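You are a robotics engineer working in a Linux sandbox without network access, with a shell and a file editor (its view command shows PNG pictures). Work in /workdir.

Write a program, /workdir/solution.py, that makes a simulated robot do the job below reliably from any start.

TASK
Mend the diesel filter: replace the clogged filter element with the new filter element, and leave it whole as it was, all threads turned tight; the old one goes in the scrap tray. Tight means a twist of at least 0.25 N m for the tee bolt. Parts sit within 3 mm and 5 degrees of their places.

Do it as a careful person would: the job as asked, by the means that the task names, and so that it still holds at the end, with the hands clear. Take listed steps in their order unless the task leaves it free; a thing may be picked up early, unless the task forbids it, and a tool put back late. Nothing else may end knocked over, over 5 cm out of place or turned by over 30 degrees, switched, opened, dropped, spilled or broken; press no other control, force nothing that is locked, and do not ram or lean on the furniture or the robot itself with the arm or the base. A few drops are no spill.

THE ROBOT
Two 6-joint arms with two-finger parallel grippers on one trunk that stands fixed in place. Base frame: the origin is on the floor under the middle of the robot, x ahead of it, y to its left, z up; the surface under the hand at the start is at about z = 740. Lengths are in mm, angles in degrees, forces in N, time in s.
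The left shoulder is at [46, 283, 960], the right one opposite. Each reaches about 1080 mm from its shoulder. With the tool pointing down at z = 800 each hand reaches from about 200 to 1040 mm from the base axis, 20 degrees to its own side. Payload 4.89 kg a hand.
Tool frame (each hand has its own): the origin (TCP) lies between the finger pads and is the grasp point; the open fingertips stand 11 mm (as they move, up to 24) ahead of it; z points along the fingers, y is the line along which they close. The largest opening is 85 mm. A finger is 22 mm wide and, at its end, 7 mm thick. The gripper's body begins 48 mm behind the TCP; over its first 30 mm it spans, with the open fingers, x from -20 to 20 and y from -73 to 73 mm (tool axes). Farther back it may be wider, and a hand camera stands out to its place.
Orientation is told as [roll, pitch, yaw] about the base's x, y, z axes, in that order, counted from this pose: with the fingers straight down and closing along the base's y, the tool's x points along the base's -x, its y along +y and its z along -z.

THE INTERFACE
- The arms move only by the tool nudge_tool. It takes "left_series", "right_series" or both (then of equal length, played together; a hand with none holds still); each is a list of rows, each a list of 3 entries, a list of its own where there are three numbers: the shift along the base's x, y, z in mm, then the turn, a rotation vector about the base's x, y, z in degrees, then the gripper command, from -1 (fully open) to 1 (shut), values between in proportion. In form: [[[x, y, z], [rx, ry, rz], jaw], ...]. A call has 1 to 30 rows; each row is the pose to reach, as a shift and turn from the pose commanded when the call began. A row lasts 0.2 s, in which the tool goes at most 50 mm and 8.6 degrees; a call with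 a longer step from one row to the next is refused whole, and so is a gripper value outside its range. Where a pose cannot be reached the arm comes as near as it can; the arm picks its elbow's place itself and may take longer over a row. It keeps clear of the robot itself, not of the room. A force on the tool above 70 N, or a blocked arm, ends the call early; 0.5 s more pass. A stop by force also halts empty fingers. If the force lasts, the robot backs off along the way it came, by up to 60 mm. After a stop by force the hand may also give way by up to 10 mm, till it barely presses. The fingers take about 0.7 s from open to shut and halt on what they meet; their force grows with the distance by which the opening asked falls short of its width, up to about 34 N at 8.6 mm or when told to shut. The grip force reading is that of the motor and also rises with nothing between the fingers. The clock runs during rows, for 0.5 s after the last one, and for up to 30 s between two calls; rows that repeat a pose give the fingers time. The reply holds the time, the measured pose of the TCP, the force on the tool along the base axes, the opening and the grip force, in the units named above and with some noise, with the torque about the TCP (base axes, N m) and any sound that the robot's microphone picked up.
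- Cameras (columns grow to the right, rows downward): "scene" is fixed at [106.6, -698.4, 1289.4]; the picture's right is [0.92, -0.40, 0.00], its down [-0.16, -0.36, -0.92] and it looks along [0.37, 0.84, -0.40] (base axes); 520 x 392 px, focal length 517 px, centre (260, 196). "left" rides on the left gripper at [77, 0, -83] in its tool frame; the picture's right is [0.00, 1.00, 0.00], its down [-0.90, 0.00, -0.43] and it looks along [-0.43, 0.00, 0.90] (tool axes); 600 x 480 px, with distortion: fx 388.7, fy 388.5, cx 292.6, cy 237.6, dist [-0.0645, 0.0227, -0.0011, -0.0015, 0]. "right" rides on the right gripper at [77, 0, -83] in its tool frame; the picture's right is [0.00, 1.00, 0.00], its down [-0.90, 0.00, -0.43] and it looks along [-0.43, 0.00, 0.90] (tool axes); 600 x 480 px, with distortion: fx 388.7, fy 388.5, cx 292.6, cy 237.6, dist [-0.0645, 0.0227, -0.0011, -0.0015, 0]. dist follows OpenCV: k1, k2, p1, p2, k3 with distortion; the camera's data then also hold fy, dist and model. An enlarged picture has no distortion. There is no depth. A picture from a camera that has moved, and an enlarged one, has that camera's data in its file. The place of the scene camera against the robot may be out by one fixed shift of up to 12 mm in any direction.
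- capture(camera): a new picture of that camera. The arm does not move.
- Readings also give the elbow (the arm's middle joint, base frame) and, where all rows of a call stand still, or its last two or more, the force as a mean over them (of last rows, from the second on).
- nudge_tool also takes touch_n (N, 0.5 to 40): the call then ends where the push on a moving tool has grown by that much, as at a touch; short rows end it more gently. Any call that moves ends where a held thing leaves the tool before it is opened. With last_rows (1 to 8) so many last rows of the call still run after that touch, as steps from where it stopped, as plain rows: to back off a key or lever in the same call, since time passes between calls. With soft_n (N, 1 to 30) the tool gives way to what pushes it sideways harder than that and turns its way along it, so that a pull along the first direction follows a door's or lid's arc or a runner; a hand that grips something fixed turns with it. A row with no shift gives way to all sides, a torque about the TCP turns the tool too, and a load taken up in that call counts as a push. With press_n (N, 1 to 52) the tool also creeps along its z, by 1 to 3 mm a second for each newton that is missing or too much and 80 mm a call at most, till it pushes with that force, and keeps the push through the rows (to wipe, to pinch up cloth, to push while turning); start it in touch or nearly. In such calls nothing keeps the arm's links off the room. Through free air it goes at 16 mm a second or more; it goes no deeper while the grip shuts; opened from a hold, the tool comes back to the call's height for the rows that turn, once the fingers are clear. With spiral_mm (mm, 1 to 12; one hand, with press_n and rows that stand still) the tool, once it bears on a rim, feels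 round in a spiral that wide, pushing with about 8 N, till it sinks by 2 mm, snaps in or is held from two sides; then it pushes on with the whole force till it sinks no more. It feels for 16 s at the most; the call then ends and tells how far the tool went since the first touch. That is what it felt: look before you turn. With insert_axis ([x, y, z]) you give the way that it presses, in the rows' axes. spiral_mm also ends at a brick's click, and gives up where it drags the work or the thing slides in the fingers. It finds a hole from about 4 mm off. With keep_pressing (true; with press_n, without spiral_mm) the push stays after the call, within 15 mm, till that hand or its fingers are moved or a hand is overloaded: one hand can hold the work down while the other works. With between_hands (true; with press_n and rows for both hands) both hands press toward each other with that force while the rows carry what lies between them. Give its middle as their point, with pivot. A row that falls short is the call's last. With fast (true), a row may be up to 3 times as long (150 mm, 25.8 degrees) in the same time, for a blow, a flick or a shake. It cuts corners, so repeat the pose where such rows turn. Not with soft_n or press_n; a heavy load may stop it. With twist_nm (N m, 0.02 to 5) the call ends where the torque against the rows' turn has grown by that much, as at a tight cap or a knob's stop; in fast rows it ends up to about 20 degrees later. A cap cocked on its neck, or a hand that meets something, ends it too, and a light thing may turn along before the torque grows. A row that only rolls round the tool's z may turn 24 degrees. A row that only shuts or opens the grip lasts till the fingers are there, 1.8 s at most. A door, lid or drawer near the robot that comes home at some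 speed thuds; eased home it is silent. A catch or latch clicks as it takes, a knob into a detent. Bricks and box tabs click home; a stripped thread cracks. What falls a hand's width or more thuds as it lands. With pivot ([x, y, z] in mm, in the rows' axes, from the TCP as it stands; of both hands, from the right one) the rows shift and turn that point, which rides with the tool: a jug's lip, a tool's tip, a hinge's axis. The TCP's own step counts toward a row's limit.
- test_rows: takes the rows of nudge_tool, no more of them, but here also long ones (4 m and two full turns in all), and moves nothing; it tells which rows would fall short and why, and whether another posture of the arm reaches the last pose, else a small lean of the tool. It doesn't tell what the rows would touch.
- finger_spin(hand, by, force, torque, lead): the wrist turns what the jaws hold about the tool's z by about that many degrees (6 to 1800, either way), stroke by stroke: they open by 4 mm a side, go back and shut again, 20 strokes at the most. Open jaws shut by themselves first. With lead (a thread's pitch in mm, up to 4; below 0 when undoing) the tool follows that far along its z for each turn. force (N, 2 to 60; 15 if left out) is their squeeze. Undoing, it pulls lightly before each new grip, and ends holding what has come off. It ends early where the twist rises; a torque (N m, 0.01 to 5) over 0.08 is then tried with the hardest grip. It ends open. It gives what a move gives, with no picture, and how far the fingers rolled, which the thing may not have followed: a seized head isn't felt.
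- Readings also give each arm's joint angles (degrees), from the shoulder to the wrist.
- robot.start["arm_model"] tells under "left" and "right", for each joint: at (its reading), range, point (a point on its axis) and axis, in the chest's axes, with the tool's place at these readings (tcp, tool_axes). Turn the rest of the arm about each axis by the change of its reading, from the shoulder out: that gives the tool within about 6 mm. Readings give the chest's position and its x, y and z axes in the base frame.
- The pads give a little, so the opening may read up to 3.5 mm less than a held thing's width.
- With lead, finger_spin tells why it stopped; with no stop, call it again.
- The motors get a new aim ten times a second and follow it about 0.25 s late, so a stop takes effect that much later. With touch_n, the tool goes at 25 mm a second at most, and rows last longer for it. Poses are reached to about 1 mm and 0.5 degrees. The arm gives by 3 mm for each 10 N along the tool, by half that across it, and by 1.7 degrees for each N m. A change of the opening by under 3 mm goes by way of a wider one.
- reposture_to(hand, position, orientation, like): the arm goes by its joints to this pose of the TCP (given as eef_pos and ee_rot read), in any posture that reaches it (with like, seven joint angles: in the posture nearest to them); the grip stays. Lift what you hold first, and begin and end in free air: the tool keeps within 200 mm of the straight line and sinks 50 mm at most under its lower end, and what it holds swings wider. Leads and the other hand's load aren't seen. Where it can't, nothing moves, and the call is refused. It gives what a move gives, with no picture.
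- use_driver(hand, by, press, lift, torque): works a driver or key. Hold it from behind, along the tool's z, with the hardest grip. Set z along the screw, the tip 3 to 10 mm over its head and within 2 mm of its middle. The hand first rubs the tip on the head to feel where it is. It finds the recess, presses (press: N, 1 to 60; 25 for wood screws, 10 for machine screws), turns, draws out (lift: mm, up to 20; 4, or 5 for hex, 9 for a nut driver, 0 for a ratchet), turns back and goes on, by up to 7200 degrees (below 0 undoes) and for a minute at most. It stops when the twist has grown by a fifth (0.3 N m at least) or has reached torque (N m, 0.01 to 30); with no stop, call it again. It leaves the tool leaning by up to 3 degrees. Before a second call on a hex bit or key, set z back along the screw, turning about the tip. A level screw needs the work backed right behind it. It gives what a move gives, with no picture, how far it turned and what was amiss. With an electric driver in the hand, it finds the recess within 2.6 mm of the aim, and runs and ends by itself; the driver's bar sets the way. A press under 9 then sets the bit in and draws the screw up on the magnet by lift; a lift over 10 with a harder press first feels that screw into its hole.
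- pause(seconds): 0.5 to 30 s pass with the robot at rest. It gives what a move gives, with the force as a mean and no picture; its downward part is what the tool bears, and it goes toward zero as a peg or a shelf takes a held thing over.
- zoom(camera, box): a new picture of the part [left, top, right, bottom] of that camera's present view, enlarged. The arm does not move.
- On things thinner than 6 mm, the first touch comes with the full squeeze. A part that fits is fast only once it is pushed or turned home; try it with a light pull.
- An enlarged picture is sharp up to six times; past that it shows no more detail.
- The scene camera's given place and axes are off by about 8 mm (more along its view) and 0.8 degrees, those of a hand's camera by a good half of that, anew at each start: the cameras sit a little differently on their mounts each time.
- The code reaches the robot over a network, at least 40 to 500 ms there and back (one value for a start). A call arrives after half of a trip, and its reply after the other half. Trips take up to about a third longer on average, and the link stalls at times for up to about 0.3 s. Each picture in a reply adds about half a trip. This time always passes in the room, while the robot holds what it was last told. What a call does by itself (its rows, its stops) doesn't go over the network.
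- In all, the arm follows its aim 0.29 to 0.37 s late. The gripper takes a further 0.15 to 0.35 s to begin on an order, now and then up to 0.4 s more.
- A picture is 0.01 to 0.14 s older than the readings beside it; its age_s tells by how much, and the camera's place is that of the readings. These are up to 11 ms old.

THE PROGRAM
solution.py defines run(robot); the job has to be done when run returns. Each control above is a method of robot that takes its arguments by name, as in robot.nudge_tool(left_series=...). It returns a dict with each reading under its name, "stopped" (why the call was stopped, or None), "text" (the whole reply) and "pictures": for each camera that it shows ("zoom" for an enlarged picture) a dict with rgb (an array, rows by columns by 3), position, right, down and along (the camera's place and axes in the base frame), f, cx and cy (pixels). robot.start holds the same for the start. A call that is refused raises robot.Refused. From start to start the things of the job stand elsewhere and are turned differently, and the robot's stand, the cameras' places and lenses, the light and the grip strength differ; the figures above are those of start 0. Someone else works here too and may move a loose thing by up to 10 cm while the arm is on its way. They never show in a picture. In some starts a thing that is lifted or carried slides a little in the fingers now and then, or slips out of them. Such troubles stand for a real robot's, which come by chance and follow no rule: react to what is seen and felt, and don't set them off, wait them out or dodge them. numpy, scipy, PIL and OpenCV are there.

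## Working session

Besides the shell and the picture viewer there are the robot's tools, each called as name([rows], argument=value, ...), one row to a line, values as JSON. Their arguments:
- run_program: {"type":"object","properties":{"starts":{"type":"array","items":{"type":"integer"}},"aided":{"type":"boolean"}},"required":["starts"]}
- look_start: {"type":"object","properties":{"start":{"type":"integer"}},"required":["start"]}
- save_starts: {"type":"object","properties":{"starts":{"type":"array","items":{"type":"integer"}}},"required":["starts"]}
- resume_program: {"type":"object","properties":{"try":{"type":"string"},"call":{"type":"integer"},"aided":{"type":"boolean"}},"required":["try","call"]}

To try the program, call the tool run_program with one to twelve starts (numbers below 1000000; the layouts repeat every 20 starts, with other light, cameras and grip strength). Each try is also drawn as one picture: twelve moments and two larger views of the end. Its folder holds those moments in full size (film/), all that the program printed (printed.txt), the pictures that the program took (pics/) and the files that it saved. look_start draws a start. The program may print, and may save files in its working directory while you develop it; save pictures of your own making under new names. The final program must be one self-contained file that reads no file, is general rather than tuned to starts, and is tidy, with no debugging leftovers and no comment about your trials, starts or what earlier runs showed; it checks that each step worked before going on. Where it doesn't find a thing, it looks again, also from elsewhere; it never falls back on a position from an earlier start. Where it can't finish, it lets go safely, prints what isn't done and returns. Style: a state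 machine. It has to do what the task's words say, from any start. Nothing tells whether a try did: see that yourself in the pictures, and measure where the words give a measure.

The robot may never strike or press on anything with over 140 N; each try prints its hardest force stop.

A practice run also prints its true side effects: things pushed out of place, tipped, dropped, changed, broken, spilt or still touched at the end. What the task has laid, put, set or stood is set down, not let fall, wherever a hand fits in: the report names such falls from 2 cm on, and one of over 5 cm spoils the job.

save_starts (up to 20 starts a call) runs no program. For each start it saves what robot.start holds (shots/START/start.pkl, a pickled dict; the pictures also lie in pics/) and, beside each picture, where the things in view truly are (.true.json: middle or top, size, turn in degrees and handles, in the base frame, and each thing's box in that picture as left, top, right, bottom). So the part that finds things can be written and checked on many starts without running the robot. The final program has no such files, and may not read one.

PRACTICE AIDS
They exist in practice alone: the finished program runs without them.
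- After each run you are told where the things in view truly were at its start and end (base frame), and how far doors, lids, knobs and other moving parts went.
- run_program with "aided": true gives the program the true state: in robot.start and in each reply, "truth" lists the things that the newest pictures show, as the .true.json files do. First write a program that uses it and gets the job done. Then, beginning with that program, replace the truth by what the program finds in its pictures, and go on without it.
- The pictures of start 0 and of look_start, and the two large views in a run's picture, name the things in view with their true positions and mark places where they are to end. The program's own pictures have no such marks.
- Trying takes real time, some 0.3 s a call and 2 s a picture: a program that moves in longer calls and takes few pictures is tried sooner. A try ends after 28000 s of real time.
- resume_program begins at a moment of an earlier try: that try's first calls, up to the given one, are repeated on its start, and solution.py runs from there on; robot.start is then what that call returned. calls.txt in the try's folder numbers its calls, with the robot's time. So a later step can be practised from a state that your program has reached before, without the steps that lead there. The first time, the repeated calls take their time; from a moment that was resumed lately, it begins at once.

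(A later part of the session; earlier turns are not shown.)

```bash
cd /workdir && cat src/a_head.py src/b_shapes.py src/c_vision.py
```

```text
"""Replaces the clogged element of the diesel filter, with the left hand.

The tee bolt is unscrewed, and the lid is set aside with the loose bolt hanging in it. The
clogged element goes to the scrap tray, the new one into the housing, the lid back on, and the
bolt is screwed down to a measured twist. Things are found by fitting their outlines to pictures
of the hand camera. Lengths are in mm, angles in degrees; a pose is a 4 x 4 matrix.
"""
import heapq
from collections import Counter, namedtuple
from functools import lru_cache
from itertools import count, product

import cv2
import numpy as np
from scipy import ndimage
from scipy.spatial.transform import Rotation

X, Y, UP = np.eye(3)


# ---------------------------------------------------------------- geometry

def unit(v):
    v = np.asarray(v, float)
    return v / np.maximum(np.linalg.norm(v, axis=-1, keepdims=True), 1e-9)


def shift(x=0.0, y=0.0, z=0.0):
    pose = np.eye(4)
    pose[:3, 3] = x, y, z
    return pose


def turn(x=0.0, y=0.0, z=0.0):
    """The pose that turns by a rotation vector."""
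    pose = np.eye(4)
    pose[:3, :3] = cv2.Rodrigues(np.radians([x, y, z]))[0]
    return pose


def inverse(pose):
    return np.linalg.inv(pose)


def carry(pose, points):
    """Points given in a pose's own axes, in the axes that the pose is given in."""
    return np.asarray(points, float) @ pose[:3, :3].T + pose[:3, 3]


def moved_to(pose, position):
    pose = pose.copy()
    pose[:3, 3] = position
    return pose


def at_height(pose, z):
    return moved_to(pose, [pose[0, 3], pose[1, 3], z])


def raised(pose, lift):
    return shift(z=lift) @ pose


def rotation_between(a, b):
    return Rotation.from_matrix(b[:3, :3] @ a[:3, :3].T).as_rotvec(degrees=True)


def difference(a, b):
    """How unlike two poses are: mm and degrees together."""
    return np.linalg.norm(a[:3, 3] - b[:3, 3]) + np.linalg.norm(rotation_between(a, b))


def angle_between(a, b):
    return float(np.degrees(np.arccos(np.clip(unit(a) @ unit(b), -1, 1))))


def swing(a, b):
    """The shortest turn that takes direction a to direction b."""
    axis = np.cross(a, b)
    if np.linalg.norm(axis) < 1e-6:
        axis = np.cross(a, X if abs(a[0]) < 0.9 else Y)
    return turn(*unit(axis) * angle_between(a, b))


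def tilt(pose):
    return angle_between(pose[:3, 2], UP)


def heading(v):
    return float(np.degrees(np.arctan2(v[1], v[0])))


def wrap(angle, period=360.0):
    return (angle + period / 2) % period - period / 2


def apart(a, b):
    """The distance between two poses, seen from above."""
    return float(np.linalg.norm(a[:2, 3] - b[:2, 3]))


def ramp(value, zero, one):
    return np.clip((value - zero) / (one - zero), 0, 1)


# ---------------------------------------------------------------- shapes

class Body:
    """A profile of (height, radius) corners, swept round an axis or round a rectangular core."""

    CELL, RIM = 0.25, 8.0

    def __init__(self, profile, colour=None, core=(0, 0), pose=np.eye(4)):
        self.profile = np.array(profile, float)
        self.colour, self.core, self.pose = colour, np.array(core, float), pose
        self.sides = np.roll(self.profile, -1, axis=0) - self.profile
        self.normals = unit(self.sides[:, ::-1] * [-1, 1])
        self._make_distances()
        self._make_rings()

    def _make_distances(self):
        self.low = np.array([self.profile[:, 0].min() - self.RIM, -self.RIM])
        self.high = self.profile.max(axis=0) + self.RIM
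        corners = np.where((self.profile == 0) & [False, True], -self.RIM, self.profile)
        solid = np.zeros(((self.high - self.low) / self.CELL).astype(int) + 2, np.uint8)
        cells = np.rint((corners - self.low) / self.CELL).astype(np.int32)
        cv2.fillPoly(solid, [cells[:, ::-1].copy()], 1)
        self.distances = self.CELL * (ndimage.distance_transform_edt(1 - solid)
                                      - ndimage.distance_transform_edt(solid))

    def _make_rings(self):
        points, outward, corner = [], [], []
        for i, (z, r) in enumerate(self.profile):
            if r == 0:
                continue
            number = 4 * int(np.clip(r / 2, 4, 14))
            angles = (np.arange(number) + 0.5) * 2 * np.pi / number
            spokes = [(np.sign(n) * self.core, n) for n in np.c_[np.cos(angles), np.sin(angles)]]
            if self.core.any():
                spokes += [((n + t * n[::-1]) * self.core, n) for t in np.linspace(-1, 1, 14)
                           for n in np.array([[1, 0], [0, 1], [-1, 0], [0, -1]])]
            points += [[*(foot + r * n), z] for foot, n in spokes]
            outward += [[*n, 0] for _, n in spokes]
            corner += [i] * len(spokes)
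        self.points, self.outward, self.corner = map(np.array, (points, outward, corner))
        sides = self.sides[self.corner]
        halfway = self.points + (sides[:, :1] * UP + sides[:, 1:] * self.outward) / 2
        self.skin = np.vstack([self.points, halfway[sides[:, 0] > 20]])
        self.bands = [self.points[(self.corner == i) | (self.corner == i + 1)] for i in sorted(set(corner))]

    def distance(self, points):
        """The signed distance of points, given in the body's axes, from its surface."""
        radius = np.linalg.norm(np.maximum(abs(points[..., :2]) - self.core, 0), axis=-1)
        place = np.stack([points[..., 2], radius], axis=-1)
        near = np.clip(place, self.low, self.high)
        cell = np.rint((near - self.low) / self.CELL).astype(int)
        return self.distances[cell[..., 0], cell[..., 1]] + np.linalg.norm(place - near, axis=-1)

    def outline(self, eye):
        """Points on the contours that an eye would see, and the outward way at each."""
        sight = unit(eye - self.points)
        before, after = (n[:, :1] * UP + n[:, 1:] * self.outward
                         for n in (self.normals[self.corner - 1], self.normals[self.corner]))
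        facing = [(n * sight).sum(axis=1) > 0 for n in (before, after)]
        convex = (self.normals[self.corner - 1] * self.sides[self.corner]).sum(axis=1) < 0
        contour = (facing[0] != facing[1]) & convex
        across = unit(np.cross(np.cross(UP, self.outward), sight))
        across *= np.where((across * (before + after)).sum(axis=1, keepdims=True) < 0, -1, 1)
        points, ways = [self.points[contour]], [across[contour]]
        reach, bearing = max(np.hypot(*eye[:2]), 1e-6), np.arctan2(eye[1], eye[0])
        for (z, r), (dz, dr) in zip(self.profile, self.sides):
            if dz > 8 and dr == 0 and r < reach and not self.core.any():
                heights = z + np.arange(2, dz - 1, 3.0)
                for angle in bearing + np.arccos(r / reach) * np.array([-1, 1]):
                    way = np.tile([np.cos(angle), np.sin(angle), 0], (len(heights), 1))
                    points.append(r * way + heights[:, None] * UP)
                    ways.append(way)
        return np.vstack(points), np.vstack(ways)


class Thing(namedtuple("Thing", "shape pose")):
    """A shape, which is a tuple of bodies, at a pose."""

    def at(self, pose):
        return Thing(self.shape, pose)

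    def distance(self, points):
        return np.min([body.distance(carry(inverse(self.pose @ body.pose), points))
                       for body in self.shape], axis=0)

    def points(self):
        """Points on the rims of its bodies, and more of them between."""
        return np.vstack([carry(self.pose @ body.pose, body.skin) for body in self.shape])


def element_shape(colour):
    return (Body([(-36, 9.3), (-36, 26), (-35, 27), (35, 27), (36, 26), (36, 9.3)], colour),)


# Elements and lid have their origin at half height, the bolt under its head with its bar
# along x. The housing, its board and the tray have theirs on the bench.
NEW, OLD = element_shape("gold"), element_shape("sooty")
LID = (Body([(-36, 35), (-36, 38.5), (-32, 38.5), (-31, 37.3), (16, 37.3), (20, 32), (20, 17),
             (35, 17), (36, 15.7), (36, 5), (14, 5), (14, 35)], "blue"),)
BOLT = (Body([(0, 0), (0, 10.5), (22.5, 10.5), (24, 9.5), (24, 0)], "gold"),
        Body([(-27, 0), (-27, 4), (-26, 5), (26, 5), (27, 4), (27, 0)], "gold",
             pose=shift(z=16) @ turn(y=90)),
        Body([(-82, 0), (-82, 3), (-81, 4), (0, 4), (0, 0)], "steel"))
HOUSING = (Body([(35, 0), (35, 25), (72, 43.5), (108, 43.5), (108, 40), (104, 40), (104, 29),
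                 (80, 29), (80, 7), (104, 7), (104, 0)]),
           Body([(103, 29), (103, 31), (104, 31), (104, 29)], "sooty"))
SOCKET = shift(-50, 65, 14)
FITTINGS = (Body([(-2, 0), (-2, 10), (38, 10), (38, 5.5), (0, 5.5), (0, 0)], "gold", pose=SOCKET),
            Body([(12, 0), (12, 2), (100, 2), (100, 0)], core=(0, 38), pose=shift(x=46)),
            *(Body([(43, 0), (43, 8), (67, 8), (67, 0)], pose=shift(z=90) @ turn(x=side))
              for side in (-90, 90)))
BOARD = (Body([(0, 0), (0, 2), (10.5, 2), (12, 0.5), (12, 0)], "solid", core=(68, 98)),)
TRAY = (Body([(0, 0), (0, 9), (24, 12), (25, 11), (24, 10), (4, 7), (4, 0)], "steel", core=(48, 48)),)

HALF = 36.0                 # half the height of an element, and of the lid
SHANK = 82.0                # the length of the bolt's shank
ELEMENT_SEAT = 116.0        # the middle of a seated element, over the bench
LID_SEAT = 140.0            # the middle of the seated lid, over the bench
TRAY_FLOOR = 4.0
THREAD = 8.0                # the length of thread that the bolt is screwed in by
PITCH = 1.25
FULL_OPENING = 85.0


def fingertip(opening):
    """How far the fingertips stand ahead of the TCP."""
    return float(np.interp(opening, [0, 22, 34, 54, 75, 85], [24, 24, 23, 20.5, 15, 11]))


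def finger_boxes(opening):
    """The fingers and their links as pairs of opposite corners in the tool's axes."""
    tip, gap = fingertip(opening), opening / 2
    boxes = []
    for side in (-1, 1):
        boxes += [((-11, side * gap, tip - 12), (11, side * (gap + 9), tip)),
                  ((-11, side * gap, tip - 38), (11, side * (gap + 15), tip - 12)),
                  ((-19, side * (gap + 1), -48), (19, side * (gap + 30), tip - 38))]
    return boxes


def filled(boxes, spacing):
    return np.array([point for box in boxes for point in
                     product(*(np.linspace(a, b, 2 + int(abs(b - a) / spacing)) for a, b in zip(*box)))])


@lru_cache
def hand_points(opening):
    """Points that fill the fingers, the gripper's body and the camera, in the tool's axes."""
    reach = max(opening / 2 + 30, 50)
    body = [((-20, -reach, -78), (20, reach, -48)), ((-38, -38, -150), (38, 38, -78)),
            ((-56, -20, -120), (97, 20, -78))]
    return np.vstack([filled(finger_boxes(opening), 9), filled(body, 18)])


WRIST_LENGTH = 242.0
WRIST_POINTS = filled([((-45, -45, -45), (45, 45, 90)), ((50, -50, -45), (150, 185, 45))], 40)


# ---------------------------------------------------------------- pictures

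def sample(image, pixels):
    """An image's values at (column, row) places; zero outside of it."""
    flat = pixels.reshape(-1, 2)[:, ::-1].T
    planes = [image] if image.ndim == 2 else cv2.split(image)
    values = np.stack([ndimage.map_coordinates(p, flat, order=1) for p in planes], axis=-1)
    return values.reshape(pixels.shape[:-1] + image.shape[2:])


class View:
    """One picture without distortion, with its camera and its colours relative to the bench's."""

    def __init__(self, picture, bench_tone=None):
        self.focal = np.array([picture["f"], picture.get("fy", picture["f"])], float)
        self.centre = np.array([picture["cx"], picture["cy"]], float)
        matrix = np.diag([*self.focal, 1.0])
        matrix[:2, 2] = self.centre
        distortion = np.asarray(picture.get("dist", np.zeros(5)), float)
        rgb = cv2.undistort(np.asarray(picture["rgb"], np.float32), matrix, distortion)
        self.rgb = cv2.GaussianBlur(rgb, (0, 0), 0.7)
        self.told = shift(*picture["position"])
        axes = np.array([picture["right"], picture["down"], picture["along"]], float).T
        self.told[:3, :3] = Rotation.from_matrix(axes).as_matrix()
        self.pose = self.told
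        self.clear = np.zeros(rgb.shape[:2], np.float32)
        self.clear[3:-3, 3:-3] = 1
        red, green, blue = cv2.split(np.log(cv2.GaussianBlur(rgb, (0, 0), 1.2) + 4))
        tones = np.stack([red - blue, 2 * green - red - blue, (red + green + blue) / 3], axis=-1)
        self.bench_tone = self._bench_tone(tones) if bench_tone is None else bench_tone
        self.colours = self._colours(tones - self.bench_tone)

    @staticmethod
    def _bench_tone(tones):
        """The bench is the greenest of the pale tones that fill much of a picture."""
        tones = cv2.blur(tones, (5, 5))[::3, ::3].reshape(-1, 3)
        tones = tones[(tones[:, 2] > np.log(55)) & (tones[:, 2] < np.log(245))]
        counts, warm, green = np.histogram2d(tones[:, 0], tones[:, 1], (50, 50), ((-0.7, 0.55), (-0.15, 0.35)))
        counts = ndimage.gaussian_filter(counts, 1.2)
        peaks = np.argwhere((counts == ndimage.maximum_filter(counts, 5)) & (counts >= 0.2 * counts.max()))
        i, j = peaks[np.argmax(peaks[:, 1])]
        off = np.hypot((tones[:, 0] - warm[i:i + 2].mean()) / 2.5, tones[:, 1] - green[j:j + 2].mean())
        return np.median(tones[np.argsort(off)[:1500]], axis=0)

    def _colours(self, tones):
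        warm, green, light = cv2.split(tones.astype(np.float32))
        glare = ramp(self.rgb[..., :2].min(axis=-1), 235, 250) * ramp(green - 0.55 * warm, -0.09, -0.05)
        bench = ramp(abs(green), 0.07, 0.04) * ramp(abs(warm), 0.2, 0.12) * ramp(light, -1.2, -0.9)
        mirroring = ramp(green, -0.16, -0.21) * ramp(warm, 0.2, 0.1) * ramp(light, -0.25, -0.45)
        shine = ramp(self.rgb.max(axis=-1), 245, 253) * ramp(light, 0.05, 0.15)
        return {
            "bench": bench,
            "solid": 1 - bench,
            "blue": np.maximum(ramp(warm, -0.1, -0.22) * ramp(green, -0.03, -0.1), 0.8 * mirroring),
            "gold": np.maximum(ramp(warm, 0.1, 0.25) * ramp(green, 0.03, 0.11), 0.7 * glare),
            "sooty": (ramp(light + 1.1 * np.maximum(warm, 0), 0.05, -0.2) * ramp(warm, -0.15, 0.0)
                      * ramp(green + 0.08 * light, 0.0, -0.06) * ramp(light, -0.1, -0.3)),
            "steel": (np.maximum(ramp(green, -0.035, -0.065), shine) * ramp(abs(warm), 0.3, 0.18)
                      * ramp(light, -1.3, -0.9)),
        }

    @property
    def eye(self):
        return self.pose[:3, 3]

    def project(self, points):
        local = (points - self.eye) @ self.pose[:3, :3]
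        return local[..., :2] / np.maximum(local[..., 2:], 5.0) * self.focal + self.centre

    def scale(self, point):
        """Pixels for each mm at a point."""
        return self.focal[0] / max((point - self.eye) @ self.pose[:3, 2], 30.0)

    def paint(self, image, points, value):
        corners = np.rint(np.clip(self.project(points), -3000, 3000) * 8).astype(np.int32)
        cv2.fillConvexPoly(image, cv2.convexHull(corners), value, shift=3)

    def paint_bodies(self, image, pose, bodies, value):
        for body in bodies:
            for band in body.bands:
                self.paint(image, carry(pose @ body.pose, band), value)

    def hide_fingers(self, tool, opening):
        for box in finger_boxes(opening):
            spans = np.sort(box, axis=0) + [[-0.7], [0.7]]
            self.paint(self.clear, carry(tool, list(product(*spans.T))), 0)

    def bare_bench(self):
        """Where the bench shows; small patches of its colour are something else."""
        patches, _ = ndimage.label(cv2.blur(self.colours["bench"], (5, 5)) * self.clear > 0.5)
        large = np.bincount(patches.ravel()) > 0.04 * patches.size
        return (large[patches] & (patches > 0)).astype(np.float32)

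    def sees(self, points, things):
        """Which points lie in the picture, hidden by neither the fingers nor one of the things."""
        seen = sample(self.clear, self.project(points)) > 0.99
        steps = np.r_[2, 4, 7, np.arange(10, 60, 5), np.arange(60, 220, 10)]
        rays = points[:, None] + unit(self.eye - points)[:, None] * steps[:, None]
        for thing in things:
            seen[seen] = thing.distance(rays[seen]).min(axis=1, initial=1) > -0.7
        return seen


# ---------------------------------------------------------------- fitting outlines

class Edges:
    """The edges of one thing in one view: where it should show them, and where they are found."""

    def __init__(self, view, thing, others, reach):
        self.view = view
        bodies = [body for body in thing.shape if body.colour]
        covered = np.zeros_like(view.clear)
        for other in others:
            view.paint_bodies(covered, other.pose, [b for b in other.shape if b.colour == bodies[0].colour], -1)
        view.paint_bodies(covered, thing.pose, bodies, 1)
        pieces = []
        for body in bodies:
            points, ways = body.outline(carry(inverse(thing.pose @ body.pose), view.eye))
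            pieces.append((carry(body.pose, points), carry(body.pose, points + ways), [body.colour] * len(points)))
        points, beside, colours = (np.concatenate(p) for p in zip(*pieces))
        pixels = view.project(carry(thing.pose, points))
        ways = unit(view.project(carry(thing.pose, beside)) - pixels)
        behind = sample(covered, pixels + 3 * ways)
        outer = abs(behind) < 0.5       # against neither the thing itself nor another of its colour
        seen = view.sees(carry(thing.pose, points), [thing, *others])
        seen &= sample(view.clear, pixels + 3 * ways) > 0.99
        self.all_outer = (behind < 0.5).sum()
        self.points, self.ways, self.outer = points[seen], ways[seen], outer[seen]
        self.scale = view.scale(thing.pose[:3, 3])
        self._search(pixels[seen], colours[seen], max(2.5, reach * self.scale))

    def _search(self, pixels, colours, reach):
        """Looks across each edge for a sharp step that has the thing's colour on its inner side."""
        steps = np.arange(-int(reach) - 6, int(reach) + 7)
        lines = pixels[:, None] + self.ways[:, None] * steps[:, None]
        rgb = sample(self.view.rgb, lines)
        slope = np.linalg.norm(np.gradient(rgb, axis=1), axis=-1)
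        sharp = slope / (slope + 2 + 0.04 * rgb.mean(axis=-1))
        own = np.zeros_like(slope)
        for colour in set(colours):
            own[colours == colour] = sample(self.view.colours[colour], lines[colours == colour])
        own = ndimage.uniform_filter1d(own, 3, axis=1)
        inner, beyond = np.roll(own, 3, axis=1), np.roll(own, -3, axis=1)
        likely = np.where(self.outer[:, None], (0.1 + inner) * (1.25 - beyond), 0.1 + np.maximum(inner, beyond))
        peak = (slope >= np.roll(slope, 1, axis=1)) & (slope >= np.roll(slope, -1, axis=1))
        merit = sharp * likely * peak * sample(self.view.clear, lines) * (abs(steps) <= reach)
        best = np.clip(np.argmax(merit * np.exp(-0.5 * (steps / reach) ** 2), axis=1), 1, len(steps) - 2)
        rows = np.arange(len(best))
        left, top, right = (slope[rows, best + k] for k in (-1, 0, 1))
        self.off = steps[best] + np.clip(0.5 * (right - left) / np.maximum(2 * top - left - right, 1e-3), -1, 1)
        self.found = pixels + self.ways * self.off[:, None]
        self.merit = np.minimum(merit[rows, best], 1.0)

    def misses(self, pose):
        return ((self.view.project(carry(pose, self.points)) - self.found) * self.ways).sum(axis=1)

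    def hits(self):
        """How many points of the outer edge are where they should be."""
        near = abs(self.off) < 1.0 + 0.7 * self.scale
        return float((near * ramp(self.merit, 0.15, 0.45))[self.outer].sum())


Fit = namedtuple("Fit", "thing support shown")
COARSE, FINE = (14, 10, 7, 5), (3, 2, 1.2, 1.2)     # how far edges are looked for, round by round
LIKELY, SURE = 0.33, 0.6                            # shares of an outline that the pictures bear out


def fit_things(model, spread, views, others=(), reaches=COARSE + FINE):
    """Fits the numbers x of model(x), a list of things, to the views; spread is how far each may stray.

    Gives x, and for each thing the share of its visible outline that the pictures bear out and
    the share of its outline that is visible."""
    spread = np.asarray(spread, float)
    x, free = np.zeros(len(spread)), np.flatnonzero(spread)

    def edges_of(things, reach):
        return [[Edges(view, thing, [*things[:i], *things[i + 1:], *others], reach) for view in views]
                for i, thing in enumerate(things)]

    def misses(x, edges):
        return np.concatenate([e.misses(thing.pose) for thing, row in zip(model(x), edges) for e in row])

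    for reach in reaches:
        edges = edges_of(model(x), reach)
        flat = [e for row in edges for e in row]
        merit = np.concatenate([e.merit * np.where(e.outer, 1, 0.7 if reach < 4 else 0.2) for e in flat])
        slack = np.concatenate([np.full(len(e.off), max(0.5, 0.3 * reach * e.scale)) for e in flat])
        miss = misses(x, edges)
        slopes = np.stack([(misses(x + 0.01 * np.eye(len(x))[i], edges) - miss) / 0.01 for i in free], axis=1)
        step = np.zeros(len(free))
        for widen in (3, 2, 1, 1, 1):
            weight = merit / (slack ** 2 + ((miss + slopes @ step) / widen) ** 2)
            normal = slopes.T @ (slopes * weight[:, None]) + np.diag(spread[free] ** -2)
            step = -np.linalg.solve(normal, slopes.T @ (weight * miss) + x[free] / spread[free] ** 2)
        x[free] += step
    things, fits = model(x), []
    for thing, row in zip(things, edges_of(things, 2.5)):
        shown = sum(e.outer.sum() for e in row)
        fits.append(Fit(thing, sum(e.hits() for e in row) / max(shown, 12),
                        shown / max(sum(e.all_outer for e in row), 1)))
    return x, fits


def nudged(pose, x):
    """A pose shifted by x[:3] and turned in its place by x[3:], in the base's axes."""
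    return moved_to(turn(*x[3:6]) @ pose, pose[:3, 3] + x[:3])


def fit_thing(thing, spread, views, others=(), reaches=COARSE + FINE):
    return fit_things(lambda x: [thing.at(nudged(thing.pose, x))], spread, views, others, reaches)[1][0]


def lumpiness(views, colour, radius, places):
    """How much each place looks like the middle of a lump of one colour and of about this radius."""
    angles = np.arange(8) * np.pi / 4
    total, weights = 0.0, 0.0
    for view in views:
        sight = unit(places - view.eye)
        across = unit(np.cross(sight, view.pose[:3, 0]))
        ring = (np.cos(angles)[:, None] * across[..., None, :]
                + np.sin(angles)[:, None] * np.cross(sight, across)[..., None, :])
        image = cv2.blur(view.colours[colour] * view.clear, (7, 7))
        rings = [view.project(places[..., None, :] + k * radius * ring) for k in (0.45, 0.85, 1.7)]
        core, edge, beyond = (sample(image, pixels).mean(axis=-1) for pixels in rings)
        on_bench = sample(view.colours["bench"], rings[2]).mean(axis=-1)
        seen = sample(view.clear, view.project(places))
        total += seen * (0.4 * core + 0.6 * edge - 0.7 * beyond) * (1 + 0.5 * on_bench)
        weights += seen
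    return total / (weights + 0.2)


def lumps(views, colour, radius, heights, middle, span):
    """The likely places for such a lump within a span of some point, best first."""
    steps = np.arange(-span, span + 1, 5.0)
    grid = np.stack(np.meshgrid(middle[0] + steps, middle[1] + steps, heights, indexing="ij"), axis=-1)
    score = np.dstack([lumpiness(views, colour, radius, grid[:, :, i]) for i in range(len(heights))])
    score = ndimage.gaussian_filter(score, (1, 1, 0))
    peaks = (score == ndimage.maximum_filter(score, (7, 7, 9))) & (score > 0.2)
    return grid[peaks][np.argsort(-score[peaks])]


def bar_heading(views, pose):
    """The turn about its own axis that lays the bar of a bolt at this pose on the brass in the views."""
    angles = np.arange(-90, 90, 3.0)
    bar = [(x, y, 16) for x in (-25, -21, -17, 17, 21, 25) for y in (-3, 0, 3)]
    points = np.array([carry(pose @ turn(z=angle), bar) for angle in angles])
    brass = sum(sample(view.colours["gold"] * view.clear, view.project(points)).mean(axis=1) for view in views)
    return angles[np.argmax(ndimage.gaussian_filter1d(brass, 2, mode="wrap"))]
```

```bash
cd /workdir && cat src/d_arm.py src/e_scene.py
```

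```text
# ---------------------------------------------------------------- the arm

DOWN = np.diag([-1.0, 1.0, -1.0, 1.0])
FREE, LOADED, GENTLE = 40.0, 20.0, 3.0      # mm for each row
TOUCH, TUG, PRESS = 4.0, 9.0, 12.0          # N


class Setback(Exception):
    """A step did not work out."""


def pointing_down(position, yaw=0.0, lean=(0, 0)):
    return shift(*position) @ turn(*lean) @ turn(z=yaw) @ DOWN


def bearing_of(tool):
    """The yaw and the lean that pointing_down takes; the yaw is counted as the wrist reaches it."""
    lean = swing(-UP, tool[:3, 2])
    yaw = wrap(heading(-(lean.T @ tool)[:3, 0]) + 30) - 30
    return np.array([yaw, *rotation_between(np.eye(4), lean)[:2]])


def line(start, goal, step):
    """Tool poses from start to goal that gather and lose speed gradually."""
    first, last = (np.r_[tool[:3, 3], bearing_of(tool)] for tool in (start, goal))
    change = last - first
    rows = np.arange(3 + int(max(np.linalg.norm(change[:3]) / step, abs(change[3:]).sum() / 8)))
    pace = np.minimum(np.minimum(rows, rows[::-1]) + 1, 3)
    return [pointing_down(x[:3], x[3], x[4:]) for x in first + np.outer(pace.cumsum() / pace.sum(), change)]


class Arm:
    """One arm with its gripper and its latest readings."""

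    def __init__(self, robot, side):
        self.robot, self.side, self.reply = robot, side, robot.start
        self.shoulder = np.array(robot.start["arm_model"][side]["point"][1]) + robot.start["chest position"]
        self.aim = self.pose            # the pose last commanded
        self.jaw = -1.0
        self.held_width = None

    @property
    def pose(self):
        pose = shift(*self.reply[f"{self.side}_eef_pos"])
        pose[:3, :3] = Rotation.from_euler("xyz", self.reply[f"{self.side}_ee_rot"], degrees=True).as_matrix()
        return pose @ DOWN

    @property
    def opening(self):
        return self.reply[f"{self.side}_opening"]

    @property
    def pull(self):
        """The downward force on the tool."""
        return -self.reply.get(f"{self.side}_mean force", self.reply[f"{self.side}_ft_force"])[2]

    def _rows(self, poses):
        rows, before = [], np.zeros(3)
        for pose in poses:
            rotation = rotation_between(self.aim, pose)
            if np.linalg.norm(rotation - before) > 180:
                rotation -= 360 * unit(rotation)
            rows.append([(pose[:3, 3] - self.aim[:3, 3]).tolist(), rotation.tolist(), self.jaw])
            before = rotation
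        return {f"{self.side}_series": rows}

    def _play(self, poses, **options):
        """Moves through the poses. Gives the reason if one of the options ended that early."""
        for i in range(0, len(poses), 30):
            self.reply = self.robot.nudge_tool(**self._rows(poses[i:i + 30]), **options)
            stopped = self.reply["stopped"] or ""
            self.aim = self.pose if stopped or "press_n" in options else poses[:i + 30][-1]
            if self.held_width and ("left the tool" in stopped or self.opening < self.held_width - 5):
                self.held_width = None
                raise Setback("the part slipped out of the fingers")
            if stopped and options:
                return stopped
            if stopped or difference(self.pose, self.aim) > 12:
                self.aim = self.pose
                raise Setback(stopped or "the arm fell short of its aim")
        return ""

    def can_follow(self, corners):
        corners = [self.aim, *corners]
        poses = [pose for a, b in zip(corners, corners[1:]) for pose in line(a, b, 100)[::-6][::-1]]
        return "short" not in self.robot.test_rows(**self._rows(poses))["text"]

    def go(self, goal, step=FREE):
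        if difference(self.aim, goal) > 0.8:
            self._play([*line(self.aim, goal, step), goal])
            miss = np.r_[self.pose[:3, 3] - goal[:3, 3], rotation_between(goal, self.pose)]
            self.aim = nudged(goal, 0.2 * miss)

    def feel(self, goal, force=TOUCH):
        """Goes slowly toward a pose; tells whether something held the hand back."""
        return bool(self._play([*line(self.aim, goal, GENTLE), goal], touch_n=force))

    def press_home(self, reach):
        """Feels round for the way down from where the held part bears, and pushes it there."""
        self._play([self.aim] * 2, press_n=PRESS, spiral_mm=reach, insert_axis=[0, 0, -1])

    def roll(self, yaw, lift, step=22.5, first=0.0, **options):
        """Turns the upright hand to a yaw, rising by first before that and by lift meanwhile. Tells
        whether a twist ended it."""
        angle = yaw - bearing_of(self.aim)[0]
        shares = [0, 0] * bool(first) + [*np.linspace(0, 1, 2 + int(abs(angle) / step))[1:], 1, 1]
        poses = [raised(self.aim @ turn(z=-share * angle), first + share * lift) for share in shares]
        return "torque" in self._play(poses, **options)

    def wait(self, seconds):
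        self.reply = self.robot.pause(seconds=seconds)

    def open(self, opening=FULL_OPENING):
        self.held_width = None
        jaw = 1 - 2 * opening / FULL_OPENING
        if jaw != self.jaw:
            self.jaw = jaw
            self._play([self.aim])

    def holds(self, width):
        """Whether the shut fingers have something of that width between them."""
        if self.jaw == 1 and width - 4.5 < self.opening < width + 4:
            self.held_width = self.opening
        return self.held_width is not None

    def grip(self, width):
        self.jaw = 1.0
        self._play([self.aim] * 2)
        return self.holds(width)

    def bulk(self, tool, opening):
        """Points that fill the hand and the wrist at a tool pose."""
        wrist = carry(tool, (0, 0, -WRIST_LENGTH))
        elbow_axis = unit(np.cross(UP, wrist - self.shoulder))
        axes = np.array([unit(np.cross(elbow_axis, tool[:3, 2])), elbow_axis, tool[:3, 2]])
        return np.vstack([carry(tool, hand_points(round(opening))), wrist + WRIST_POINTS @ axes])


# ---------------------------------------------------------------- the scene

SHAPES = {"lid": LID, "bolt": BOLT, "tray": TRAY, "clogged element": OLD, "new element": NEW}
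SEATS = {"lid": LID_SEAT, "bolt": LID_SEAT + HALF, "clogged element": ELEMENT_SEAT, "new element": ELEMENT_SEAT}
RADII = {"lid": 36, "bolt": 13, "tray": 52, "clogged element": 28, "new element": 28}


def attitudes(tilts, period):
    return [np.eye(4)] + [turn(z=yaw) @ turn(y=lean) for lean in tilts for yaw in range(0, period, 45)]


ATTITUDES = {"lid": attitudes((90, 130), 360), "bolt": attitudes((90,), 360), "tray": [turn(z=yaw) for yaw in (-30, 0, 30)],
             "clogged element": attitudes((90,), 180), "new element": attitudes((90,), 180)}


class Clutter:
    """The room taken by what has no model: all that no view has seen bare bench through."""

    CELL, SPAN, TALL, WALL = 6.0, np.array([330, 480, 0]), 100.0, 280.0

    def __init__(self, views, foot, known):
        self.low = foot[:3, 3] - self.SPAN
        size = ((2 * self.SPAN + (self.WALL + 40) * UP) / self.CELL).astype(int)
        cells = self.low + self.CELL * np.stack(np.indices(size), axis=-1)
        near = cells[:, :, :int(self.TALL / self.CELL)]
        free = np.any([sample(view.bare_bench(), view.project(near)) > 0.5 for view in views], axis=0)
        heights = np.where(free.any(axis=2), self.CELL * free.argmax(axis=2), self.TALL)
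        heights[np.any([thing.distance(near).min(axis=2) < 18 for thing in known], axis=0)] = 0
        heights = ndimage.grey_opening(heights, 3)
        patches, _ = ndimage.label(ndimage.binary_opening(heights <= self.CELL, iterations=2))
        self.bare = patches == 1 + np.argmax(np.bincount(patches.ravel(), minlength=2)[1:])
        self.places = cells[:, :, 0]
        ahead = self.places[..., 0]
        back = ndimage.maximum_filter1d(np.where(self.bare, ahead, foot[0, 3]).max(axis=0), 5)
        self.heights = np.maximum(heights, np.minimum(1.5 * (ahead - back), self.WALL))
        taken = cells[..., 2] - self.low[2] < np.where(self.bare, 0, self.heights)[..., None]
        self.distances = self.CELL * (ndimage.distance_transform_edt(~taken) - ndimage.distance_transform_edt(taken))

    def distance(self, points):
        cells = np.moveaxis((points - self.low) / self.CELL, -1, 0)
        return ndimage.map_coordinates(self.distances, cells, order=1, mode="nearest")


class Scene:
    """Where the filter stands, and where each loose thing was last seen."""

    def __init__(self, foot):
        self.foot, self.level = foot, foot[2, 3]
        self.fixtures = [Thing(shape, foot) for shape in (HOUSING, FITTINGS, BOARD)]
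        self.socket = raised(foot @ SOCKET, SHANK)
        self.poses = {}
        self.clutter = []

    def things(self, without=()):
        return self.fixtures + [Thing(SHAPES[name], pose) for name, pose in self.poses.items() if name not in without]

    def seat(self, name):
        return raised(self.foot, SEATS[name])

    def seated(self, name):
        pose = self.poses.get(name)
        return pose is not None and np.linalg.norm(pose[:3, 3] - self.seat(name)[:3, 3]) < 3 and tilt(pose) < 4

    def in_tray(self, name):
        x, y, z = carry(inverse(self.poses["tray"]), self.poses[name][:3, 3])
        return max(abs(x), abs(y)) < 36 and z < TRAY_FLOOR + HALF + 4

    def bolt_in_lid(self):
        if "bolt" not in self.poses or "lid" not in self.poses:
            return False
        x, y, z = carry(inverse(self.poses["bolt"]) @ self.poses["lid"], HALF * UP)
        return np.hypot(x, y) < 8 and -SHANK < z < 6

    def with_riders(self, name):
        """The things that are carried when this one is."""
        return [name, "bolt"] if name == "lid" and self.bolt_in_lid() else [name]

    def risk(self, points, without=()):
        """A measure of how closely points come to the bench and to things; infinite where they meet one."""
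        gaps = [points[:, 2].min() - self.level] + [thing.distance(points).min() for thing in self.things(without)]
        if min(gaps) < 1.5:
            return np.inf
        return np.exp(-np.array(gaps + [c.distance(points).min() for c in self.clutter]) / 8).sum()

    def headroom(self, points):
        """How far points have to be raised to be well clear of everything."""
        obstacles = self.things() + self.clutter
        for lift in np.arange(0, 300, 6.0) + max(self.level + 14 - points[:, 2].min(), 0):
            low = points[points[:, 2] + lift < self.level + Clutter.WALL + 15] + lift * UP
            if all(obstacle.distance(low).min(initial=99) > 14 for obstacle in obstacles):
                break
        return lift

    def free_place(self, name):
        """A place near the filter with room all round it, away from the bench's front edge."""
        clutter = self.clutter[0]
        room = clutter.CELL * ndimage.distance_transform_edt(clutter.bare)
        for thing in self.things(self.with_riders(name)):
            room = np.minimum(room, thing.distance(clutter.places + 10 * UP))
        offsets = clutter.places - self.foot[:3, 3]
        merit = np.minimum(room, 75) - 0.1 * np.linalg.norm(offsets, axis=-1) + 0.2 * np.minimum(offsets[..., 0], 0)
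        return shift(*clutter.places.reshape(-1, 3)[np.argmax(merit)])

    def confirm(self, name, views, least=LIKELY):
        """Looks for a thing where it is thought to be; it is forgotten if it is not there."""
        if name not in self.poses:
            return False
        thing, others = Thing(SHAPES[name], self.poses.pop(name)), self.things()
        spin = 5 * (tilt(thing.pose) > 4 or name in ("tray", "bolt"))
        near, far = (fit_thing(thing, (reaches[0], reaches[0], 0, 0, 0, spin), views, others, reaches)
                     for reaches in (FINE, COARSE + FINE))
        fit = far if far.support > max(near.support + 0.1, SURE) else near
        if fit.support > least:
            self.poses[name] = fit.thing.pose
        return name in self.poses

    def see_bolt_in_lid(self, views):
        """Looks for the bolt in the lid's hole, however far it stands out and however it is turned."""
        if self.bolt_in_lid():
            del self.poses["bolt"]
        fits = []
        for out in np.arange(0, SHANK, 10):
            pose = self.poses["lid"] @ shift(z=HALF + out)
            pose = pose @ turn(z=bar_heading(views, pose))
            fits += fit_things(lambda x: [Thing(BOLT, pose @ shift(*x[:3]) @ turn(z=x[3]))],
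                               (out / 30, out / 30, 5, 10), views, self.things(["bolt"]), (5,) + FINE)[1]
        best = max(fits, key=self.merit)
        if best.support > 0.45:
            self.poses["bolt"] = best.thing.pose
        return self.bolt_in_lid()

    def search(self, name, views, middle, span, hints=()):
        """The likely fits of a thing, in any attitude, within a span of some point, best first."""
        shape, others = SHAPES[name], self.things([name])
        spread = (15, 15, 0, 0, 0, 15) if name == "tray" else (15, 15, 15, 20, 20, 20)
        groups = [[shift(*spot) @ attitude for attitude in ATTITUDES[name]]
                  for spot in self._spots(name, views, middle, span)[:5]]
        groups += [[pose] for pose in (*hints, *self._holders(name, views))]
        fits = []
        for guesses in groups:
            rough = [fit_thing(Thing(shape, guess), spread, views, others, COARSE + FINE[:2]) for guess in guesses]
            fits.append(fit_thing(max(rough, key=self.merit).thing, spread, views, others, FINE))
        return sorted((fit for fit in fits if self.merit(fit) > LIKELY), key=self.merit, reverse=True)

    def merit(self, fit):
        """A fit's support, less if little of the thing shows or if it is sunk into something."""
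        points = fit.thing.points()
        gap = min(points[:, 2].min() - self.level,
                  *(other.distance(points).min() for other in self.things() if other.shape is not fit.thing.shape))
        return fit.support * ramp(fit.shown, 0, 0.4) * ramp(gap, -12, -5)

    def _holders(self, name, views):
        """The poses in which the filter itself would hold a thing."""
        if name == "bolt":
            return [self.socket @ turn(z=bar_heading(views, self.socket))]
        return [self.seat(name)] if name in SEATS else []

    def _spots(self, name, views, middle, span):
        """The lumps of a thing's colour; those in the clutter or in mid-air come last."""
        heights = [0] if name == "tray" else np.arange(min(RADII[name], 27), 200, 10)
        spots = lumps(views, SHAPES[name][0].colour, RADII[name], self.level + np.array(heights), middle, span)
        offsets = spots - self.foot[:3, 3]
        unlikely = (offsets[:, 2] > 80) & (np.linalg.norm(offsets[:, :2], axis=1) > 70)
        for clutter in self.clutter:
            unlikely |= clutter.distance(spots) < 12
        return spots[np.argsort(unlikely, kind="stable")]

    def note(self, name, pose):
        """Keeps a pose. What is nearly seated, upright or on the bench is taken to be so, and a round
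        part's y axis is laid level."""
        if "element" in name and tilt(pose) > 90:
            pose = pose @ turn(y=180)
        if name in SEATS and np.linalg.norm(pose[:3, 3] - self.seat(name)[:3, 3]) < 3 and tilt(pose) < 6:
            pose = moved_to(turn(z=heading(pose[:3, 0])), self.seat(name)[:3, 3])
        elif tilt(pose) < 4:
            pose = shift(*pose[:3, 3]) @ turn(z=heading(pose[:3, 0]))
        elif name != "bolt":
            pose = shift(*pose[:3, 3]) @ turn(z=heading(pose[:3, 2])) @ turn(y=tilt(pose))
        gap = Thing(SHAPES[name], pose).points()[:, 2].min() - self.level
        self.poses[name] = raised(pose, -gap) if gap < 3 else pose
```

```bash
cd /workdir && cat src/f_hand.py
```

```text
# ---------------------------------------------------------------- handling

# A grip takes a part at a height along its axis, with that point a lead ahead of the TCP. The hand
# may be turned about the axis by any of the spins, and leant from it by any of the leans.
Grip = namedtuple("Grip", "height lead width opening spins leans cost")
Plan = namedtuple("Plan", "grip grasp target")

ROUND, LEANS = range(0, 360, 15), (0, -15, 15, -30, 30, -45, 45, -60, 60, -90, 90)
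HEAD_GRIP = Grip(27, 0, 22, 70, (0, 180), (0,), 0)
BAR_GRIP = Grip(9, 18.5, 54, 70, (90, 270), (-45, 45, -52, 52), 1)
BOSS_GRIP = Grip(44, 0, 34, 64, ROUND, (0,), 0)
BODY_GRIP = Grip(-4, 0, 75, 85, ROUND, LEANS, 0.6)
ELEMENT_GRIPS = (Grip(21, 0, 54, 85, ROUND, LEANS, 0), Grip(21, 0, 54, 66, ROUND, LEANS, 0.2))
GRIPS = {"bolt": (HEAD_GRIP, BAR_GRIP), "lid": (BOSS_GRIP, BODY_GRIP),
         "clogged element": ELEMENT_GRIPS, "new element": ELEMENT_GRIPS}
MOST_LEAN = 56.0
HOVER = 65.0


class Hand:
    """The working hand: it looks, and it moves things about in the scene."""

    def __init__(self, robot, side):
        self.robot, self.arm = robot, Arm(robot, side)
        self.scene = None
        self.mount = np.eye(4)          # how the camera really sits, against what it tells
        self.bench_tone = None
        self.grip = None
        self.load = {}                  # the poses of what it holds, in the tool's axes
        self.origins = {}               # where that was taken from

    def look(self):
        view = View(self.robot.capture(camera=self.arm.side)["pictures"][self.arm.side], self.bench_tone)
        view.pose = view.told @ self.mount
        view.hide_fingers(self.arm.pose, self.arm.opening)
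        return view

    def look_from(self, point, lookouts, enough=None):
        """Views from the lookouts round a point that are in reach."""
        views = []
        for x, y, z, yaw, lean in lookouts:
            route = self._route(pointing_down(point + (x, y, z), yaw, (0, lean)))
            if len(views) != enough and self.arm.can_follow(route):
                self.travel(route[-1])
                views.append(self.look())
        return views

    def travel(self, goal):
        for corner in self._route(goal):
            self.arm.go(corner, LOADED if self.load else FREE)

    def _route(self, goal):
        """Up, across and down, no higher than it takes to clear everything."""
        arm = self.arm
        low = min(arm.aim[2, 3], goal[2, 3])
        swept = [points for tool in line(at_height(arm.aim, low), at_height(goal, low), 20)
                 for points in (arm.bulk(tool, arm.opening), *(held.points() for held in self._held(tool)))]
        clear = low + (self.scene.headroom(np.vstack(swept)) if self.scene else 0)
        return [at_height(pose, max(pose[2, 3], clear)) for pose in (arm.aim, goal)] + [goal]

    def _held(self, tool, without=()):
        return [Thing(SHAPES[name], tool @ pose) for name, pose in self.load.items() if name not in without]

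    def _load_with(self, name, tool):
        """What the hand holds after it has gripped a part. The bolt sinks in the lid as that is lifted."""
        load = {name: inverse(tool) @ self.scene.poses[name]}
        if "bolt" in self.scene.with_riders(name)[1:]:
            bar = (inverse(self.scene.poses["lid"]) @ self.scene.poses["bolt"])[:3, 0]
            load["bolt"] = load["lid"] @ shift(z=HALF) @ turn(z=heading(bar))
        return load

    def _cost(self, tool, opening, without):
        yaw, *lean = bearing_of(tool)
        if not -165 < yaw < 125 or np.hypot(*lean) > MOST_LEAN:
            return np.inf
        return self.scene.risk(self.arm.bulk(tool, opening), without) + (np.hypot(*lean) / 60) ** 2 + abs(yaw) / 2000

    def pose_of(self, name):
        return self.arm.aim @ self.load[name] if name in self.load else self.scene.poses[name]

    def _grasps(self, name):
        """Each way to grasp a part, with its cost."""
        if name in self.load:
            yield 0.0, Plan(self.grip, inverse(self.load[name]), None)
            return
        pose, carried = self.scene.poses[name], self.scene.with_riders(name)
        for grip in GRIPS[name]:
            for spin, lean in product(grip.spins, grip.leans):
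                grasp = shift(z=grip.height) @ turn(z=spin) @ turn(y=lean) @ shift(z=grip.lead) @ DOWN
                cost = grip.cost + self._cost(pose @ grasp, grip.opening, carried)
                for rider in carried[1:] if cost < np.inf else ():
                    fingers = carry(pose @ grasp, hand_points(grip.width))
                    gap = Thing(SHAPES[rider], self.scene.poses[rider]).distance(fingers).min()
                    cost += 1 / gap if gap > 2 else np.inf
                yield cost, Plan(grip, grasp, None)

    def plan(self, name, targets):
        """The safest grasp that takes a part to one of the (pose, cost) targets, turned as it suits."""
        pose, carried = self.pose_of(name), self.scene.with_riders(name)
        tickets = count()
        queue = [(cost, next(tickets), plan) for cost, plan in self._grasps(name)]
        heapq.heapify(queue)
        while queue and queue[0][0] < np.inf:
            cost, _, plan = heapq.heappop(queue)
            if plan.target is None:
                for (target, extra), spin in product(targets, ROUND):
                    target = nudged(target, (0, 0, 0, 0, 0, spin))
                    extra += self._cost(target @ plan.grasp, plan.grip.opening, carried) + abs(wrap(spin)) / 200
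                    heapq.heappush(queue, (cost + extra, next(tickets), plan._replace(target=target)))
            else:
                pick, put = pose @ plan.grasp, plan.target @ plan.grasp
                if self.arm.can_follow([pick, raised(put, HOVER), put]):
                    return plan
        raise Setback(f"no safe grasp of the {name} was found")

    def pick(self, name, plan):
        """Takes hold of a part, after a look from above and another from between the fingers."""
        scene, arm = self.scene, self.arm
        arm.open(plan.grip.opening)
        self.travel(raised(scene.poses[name] @ plan.grasp, HOVER))
        tool = self._still_there(name) @ plan.grasp
        arm.go(raised(tool, HOVER - 10))
        if arm.feel(tool):
            raise Setback(f"the hand met something on its way to the {name}")
        arm.go(self._still_there(name) @ plan.grasp)
        if not arm.grip(plan.grip.width):
            arm.open(plan.grip.opening)
            raise Setback(f"the fingers did not get the {name}")
        load = self._load_with(name, arm.pose)
        centring = shift(y=-carry(load[name], plan.grip.height * UP)[1])
        self.grip, self.load = plan.grip, {n: centring @ pose for n, pose in load.items()}
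        self.origins = {n: scene.poses.pop(n) for n in load}
        rest = arm.aim
        if arm.feel(raised(rest, 2 * THREAD), TUG):
            arm.go(rest, GENTLE)
            self.release(plan.grip.opening)
            raise Setback(f"something holds the {name} back")

    def _still_there(self, name):
        before, view = self.scene.poses[name], self.look()
        for held in self._held(self.arm.pose):
            view.paint(view.clear, held.points(), 0)
        if not self.scene.confirm(name, [view]) or apart(before, self.scene.poses[name]) > 6:
            raise Setback(f"the {name} is no longer where it was")
        return self.scene.poses[name]

    def put(self, name, plan, depth, into=None):
        """Carries the held part to its target, lowers it by feel over the last depth and lets go."""
        arm = self.arm
        self.travel(raised(plan.target @ inverse(self.load[name]), depth))
        self._check_load(name)
        if into:
            self._still_there(into)
        goal = plan.target @ inverse(self.load[name])
        arm.go(raised(goal, depth))
        if not arm.feel(raised(goal, -10)):
            raise Setback(f"nothing bears the {name}")
        if any(apart(plan.target, seat) < 1 for seat in (self.scene.foot, self.scene.socket)):
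            for _ in range(2):
                if arm.pose[2, 3] > goal[2, 3] + 1.5:
                    arm.press_home(7 if name == "bolt" else 4)
        if arm.pose[2, 3] > goal[2, 3] + 3:
            self._check_load(name)
            if (arm.pose @ self.load[name])[2, 3] > plan.target[2, 3] + 3.5:
                raise Setback(f"the {name} does not go down")
        self.release(plan.grip.opening)

    def _check_load(self, name, sags=(0,)):
        """Sees whether the part has slid in the fingers: along them, or any way if that fits much better."""
        tool, held, views = self.arm.pose, self.load[name], [self.look()]
        others = self.scene.things() + self._held(tool, [name])
        ways = [((5, 0.2, 8, 5, 10), 0)] if name == "bolt" else [((0.2, 0.2, 8, 0.2, 0), 0), ((5, 0.2, 8, 5, 0), 0.1)]
        best, slide = LIKELY, np.eye(4)
        for sag, (spread, doubt) in product(sags, ways):
            def slid(x):
                return shift(x[0], x[1], x[2] + sag) @ turn(y=x[3])

            x, (fit,) = fit_things(lambda x: [Thing(SHAPES[name], tool @ slid(x) @ held @ turn(z=x[4]))],
                                   spread, views, others, (10, 7, 5) + FINE)
            if fit.support - doubt > best:
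                best, slide = fit.support - doubt, slid(x * (1, 0, 1, 1, 1))
        self.load = {n: slide @ pose for n, pose in self.load.items()}

    def take_stock(self):
        """After a slip, expects the parts back where they came from; but fingers that lose the lid
        may have shut on the head of its bolt."""
        if self.arm.held_width or not self.load:
            return
        bolt = self.load.get("bolt")
        self.scene.poses.update({name: self.origins[name] for name in self.load})
        self.load = {}
        if bolt is not None and self.arm.holds(HEAD_GRIP.width):
            del self.scene.poses["bolt"]
            self.grip, self.load = HEAD_GRIP, {"bolt": moved_to(bolt, HEAD_GRIP.height * UP)}
            self._check_load("bolt", sags=(0, 8, 16))

    def release(self, opening=FULL_OPENING):
        load, self.load = self.load, {}
        for name, held in load.items():
            self.scene.note(name, self.arm.pose @ held)
        self.arm.open(opening)
        self.arm.go(raised(self.arm.aim, HOVER + 15), LOADED)
```

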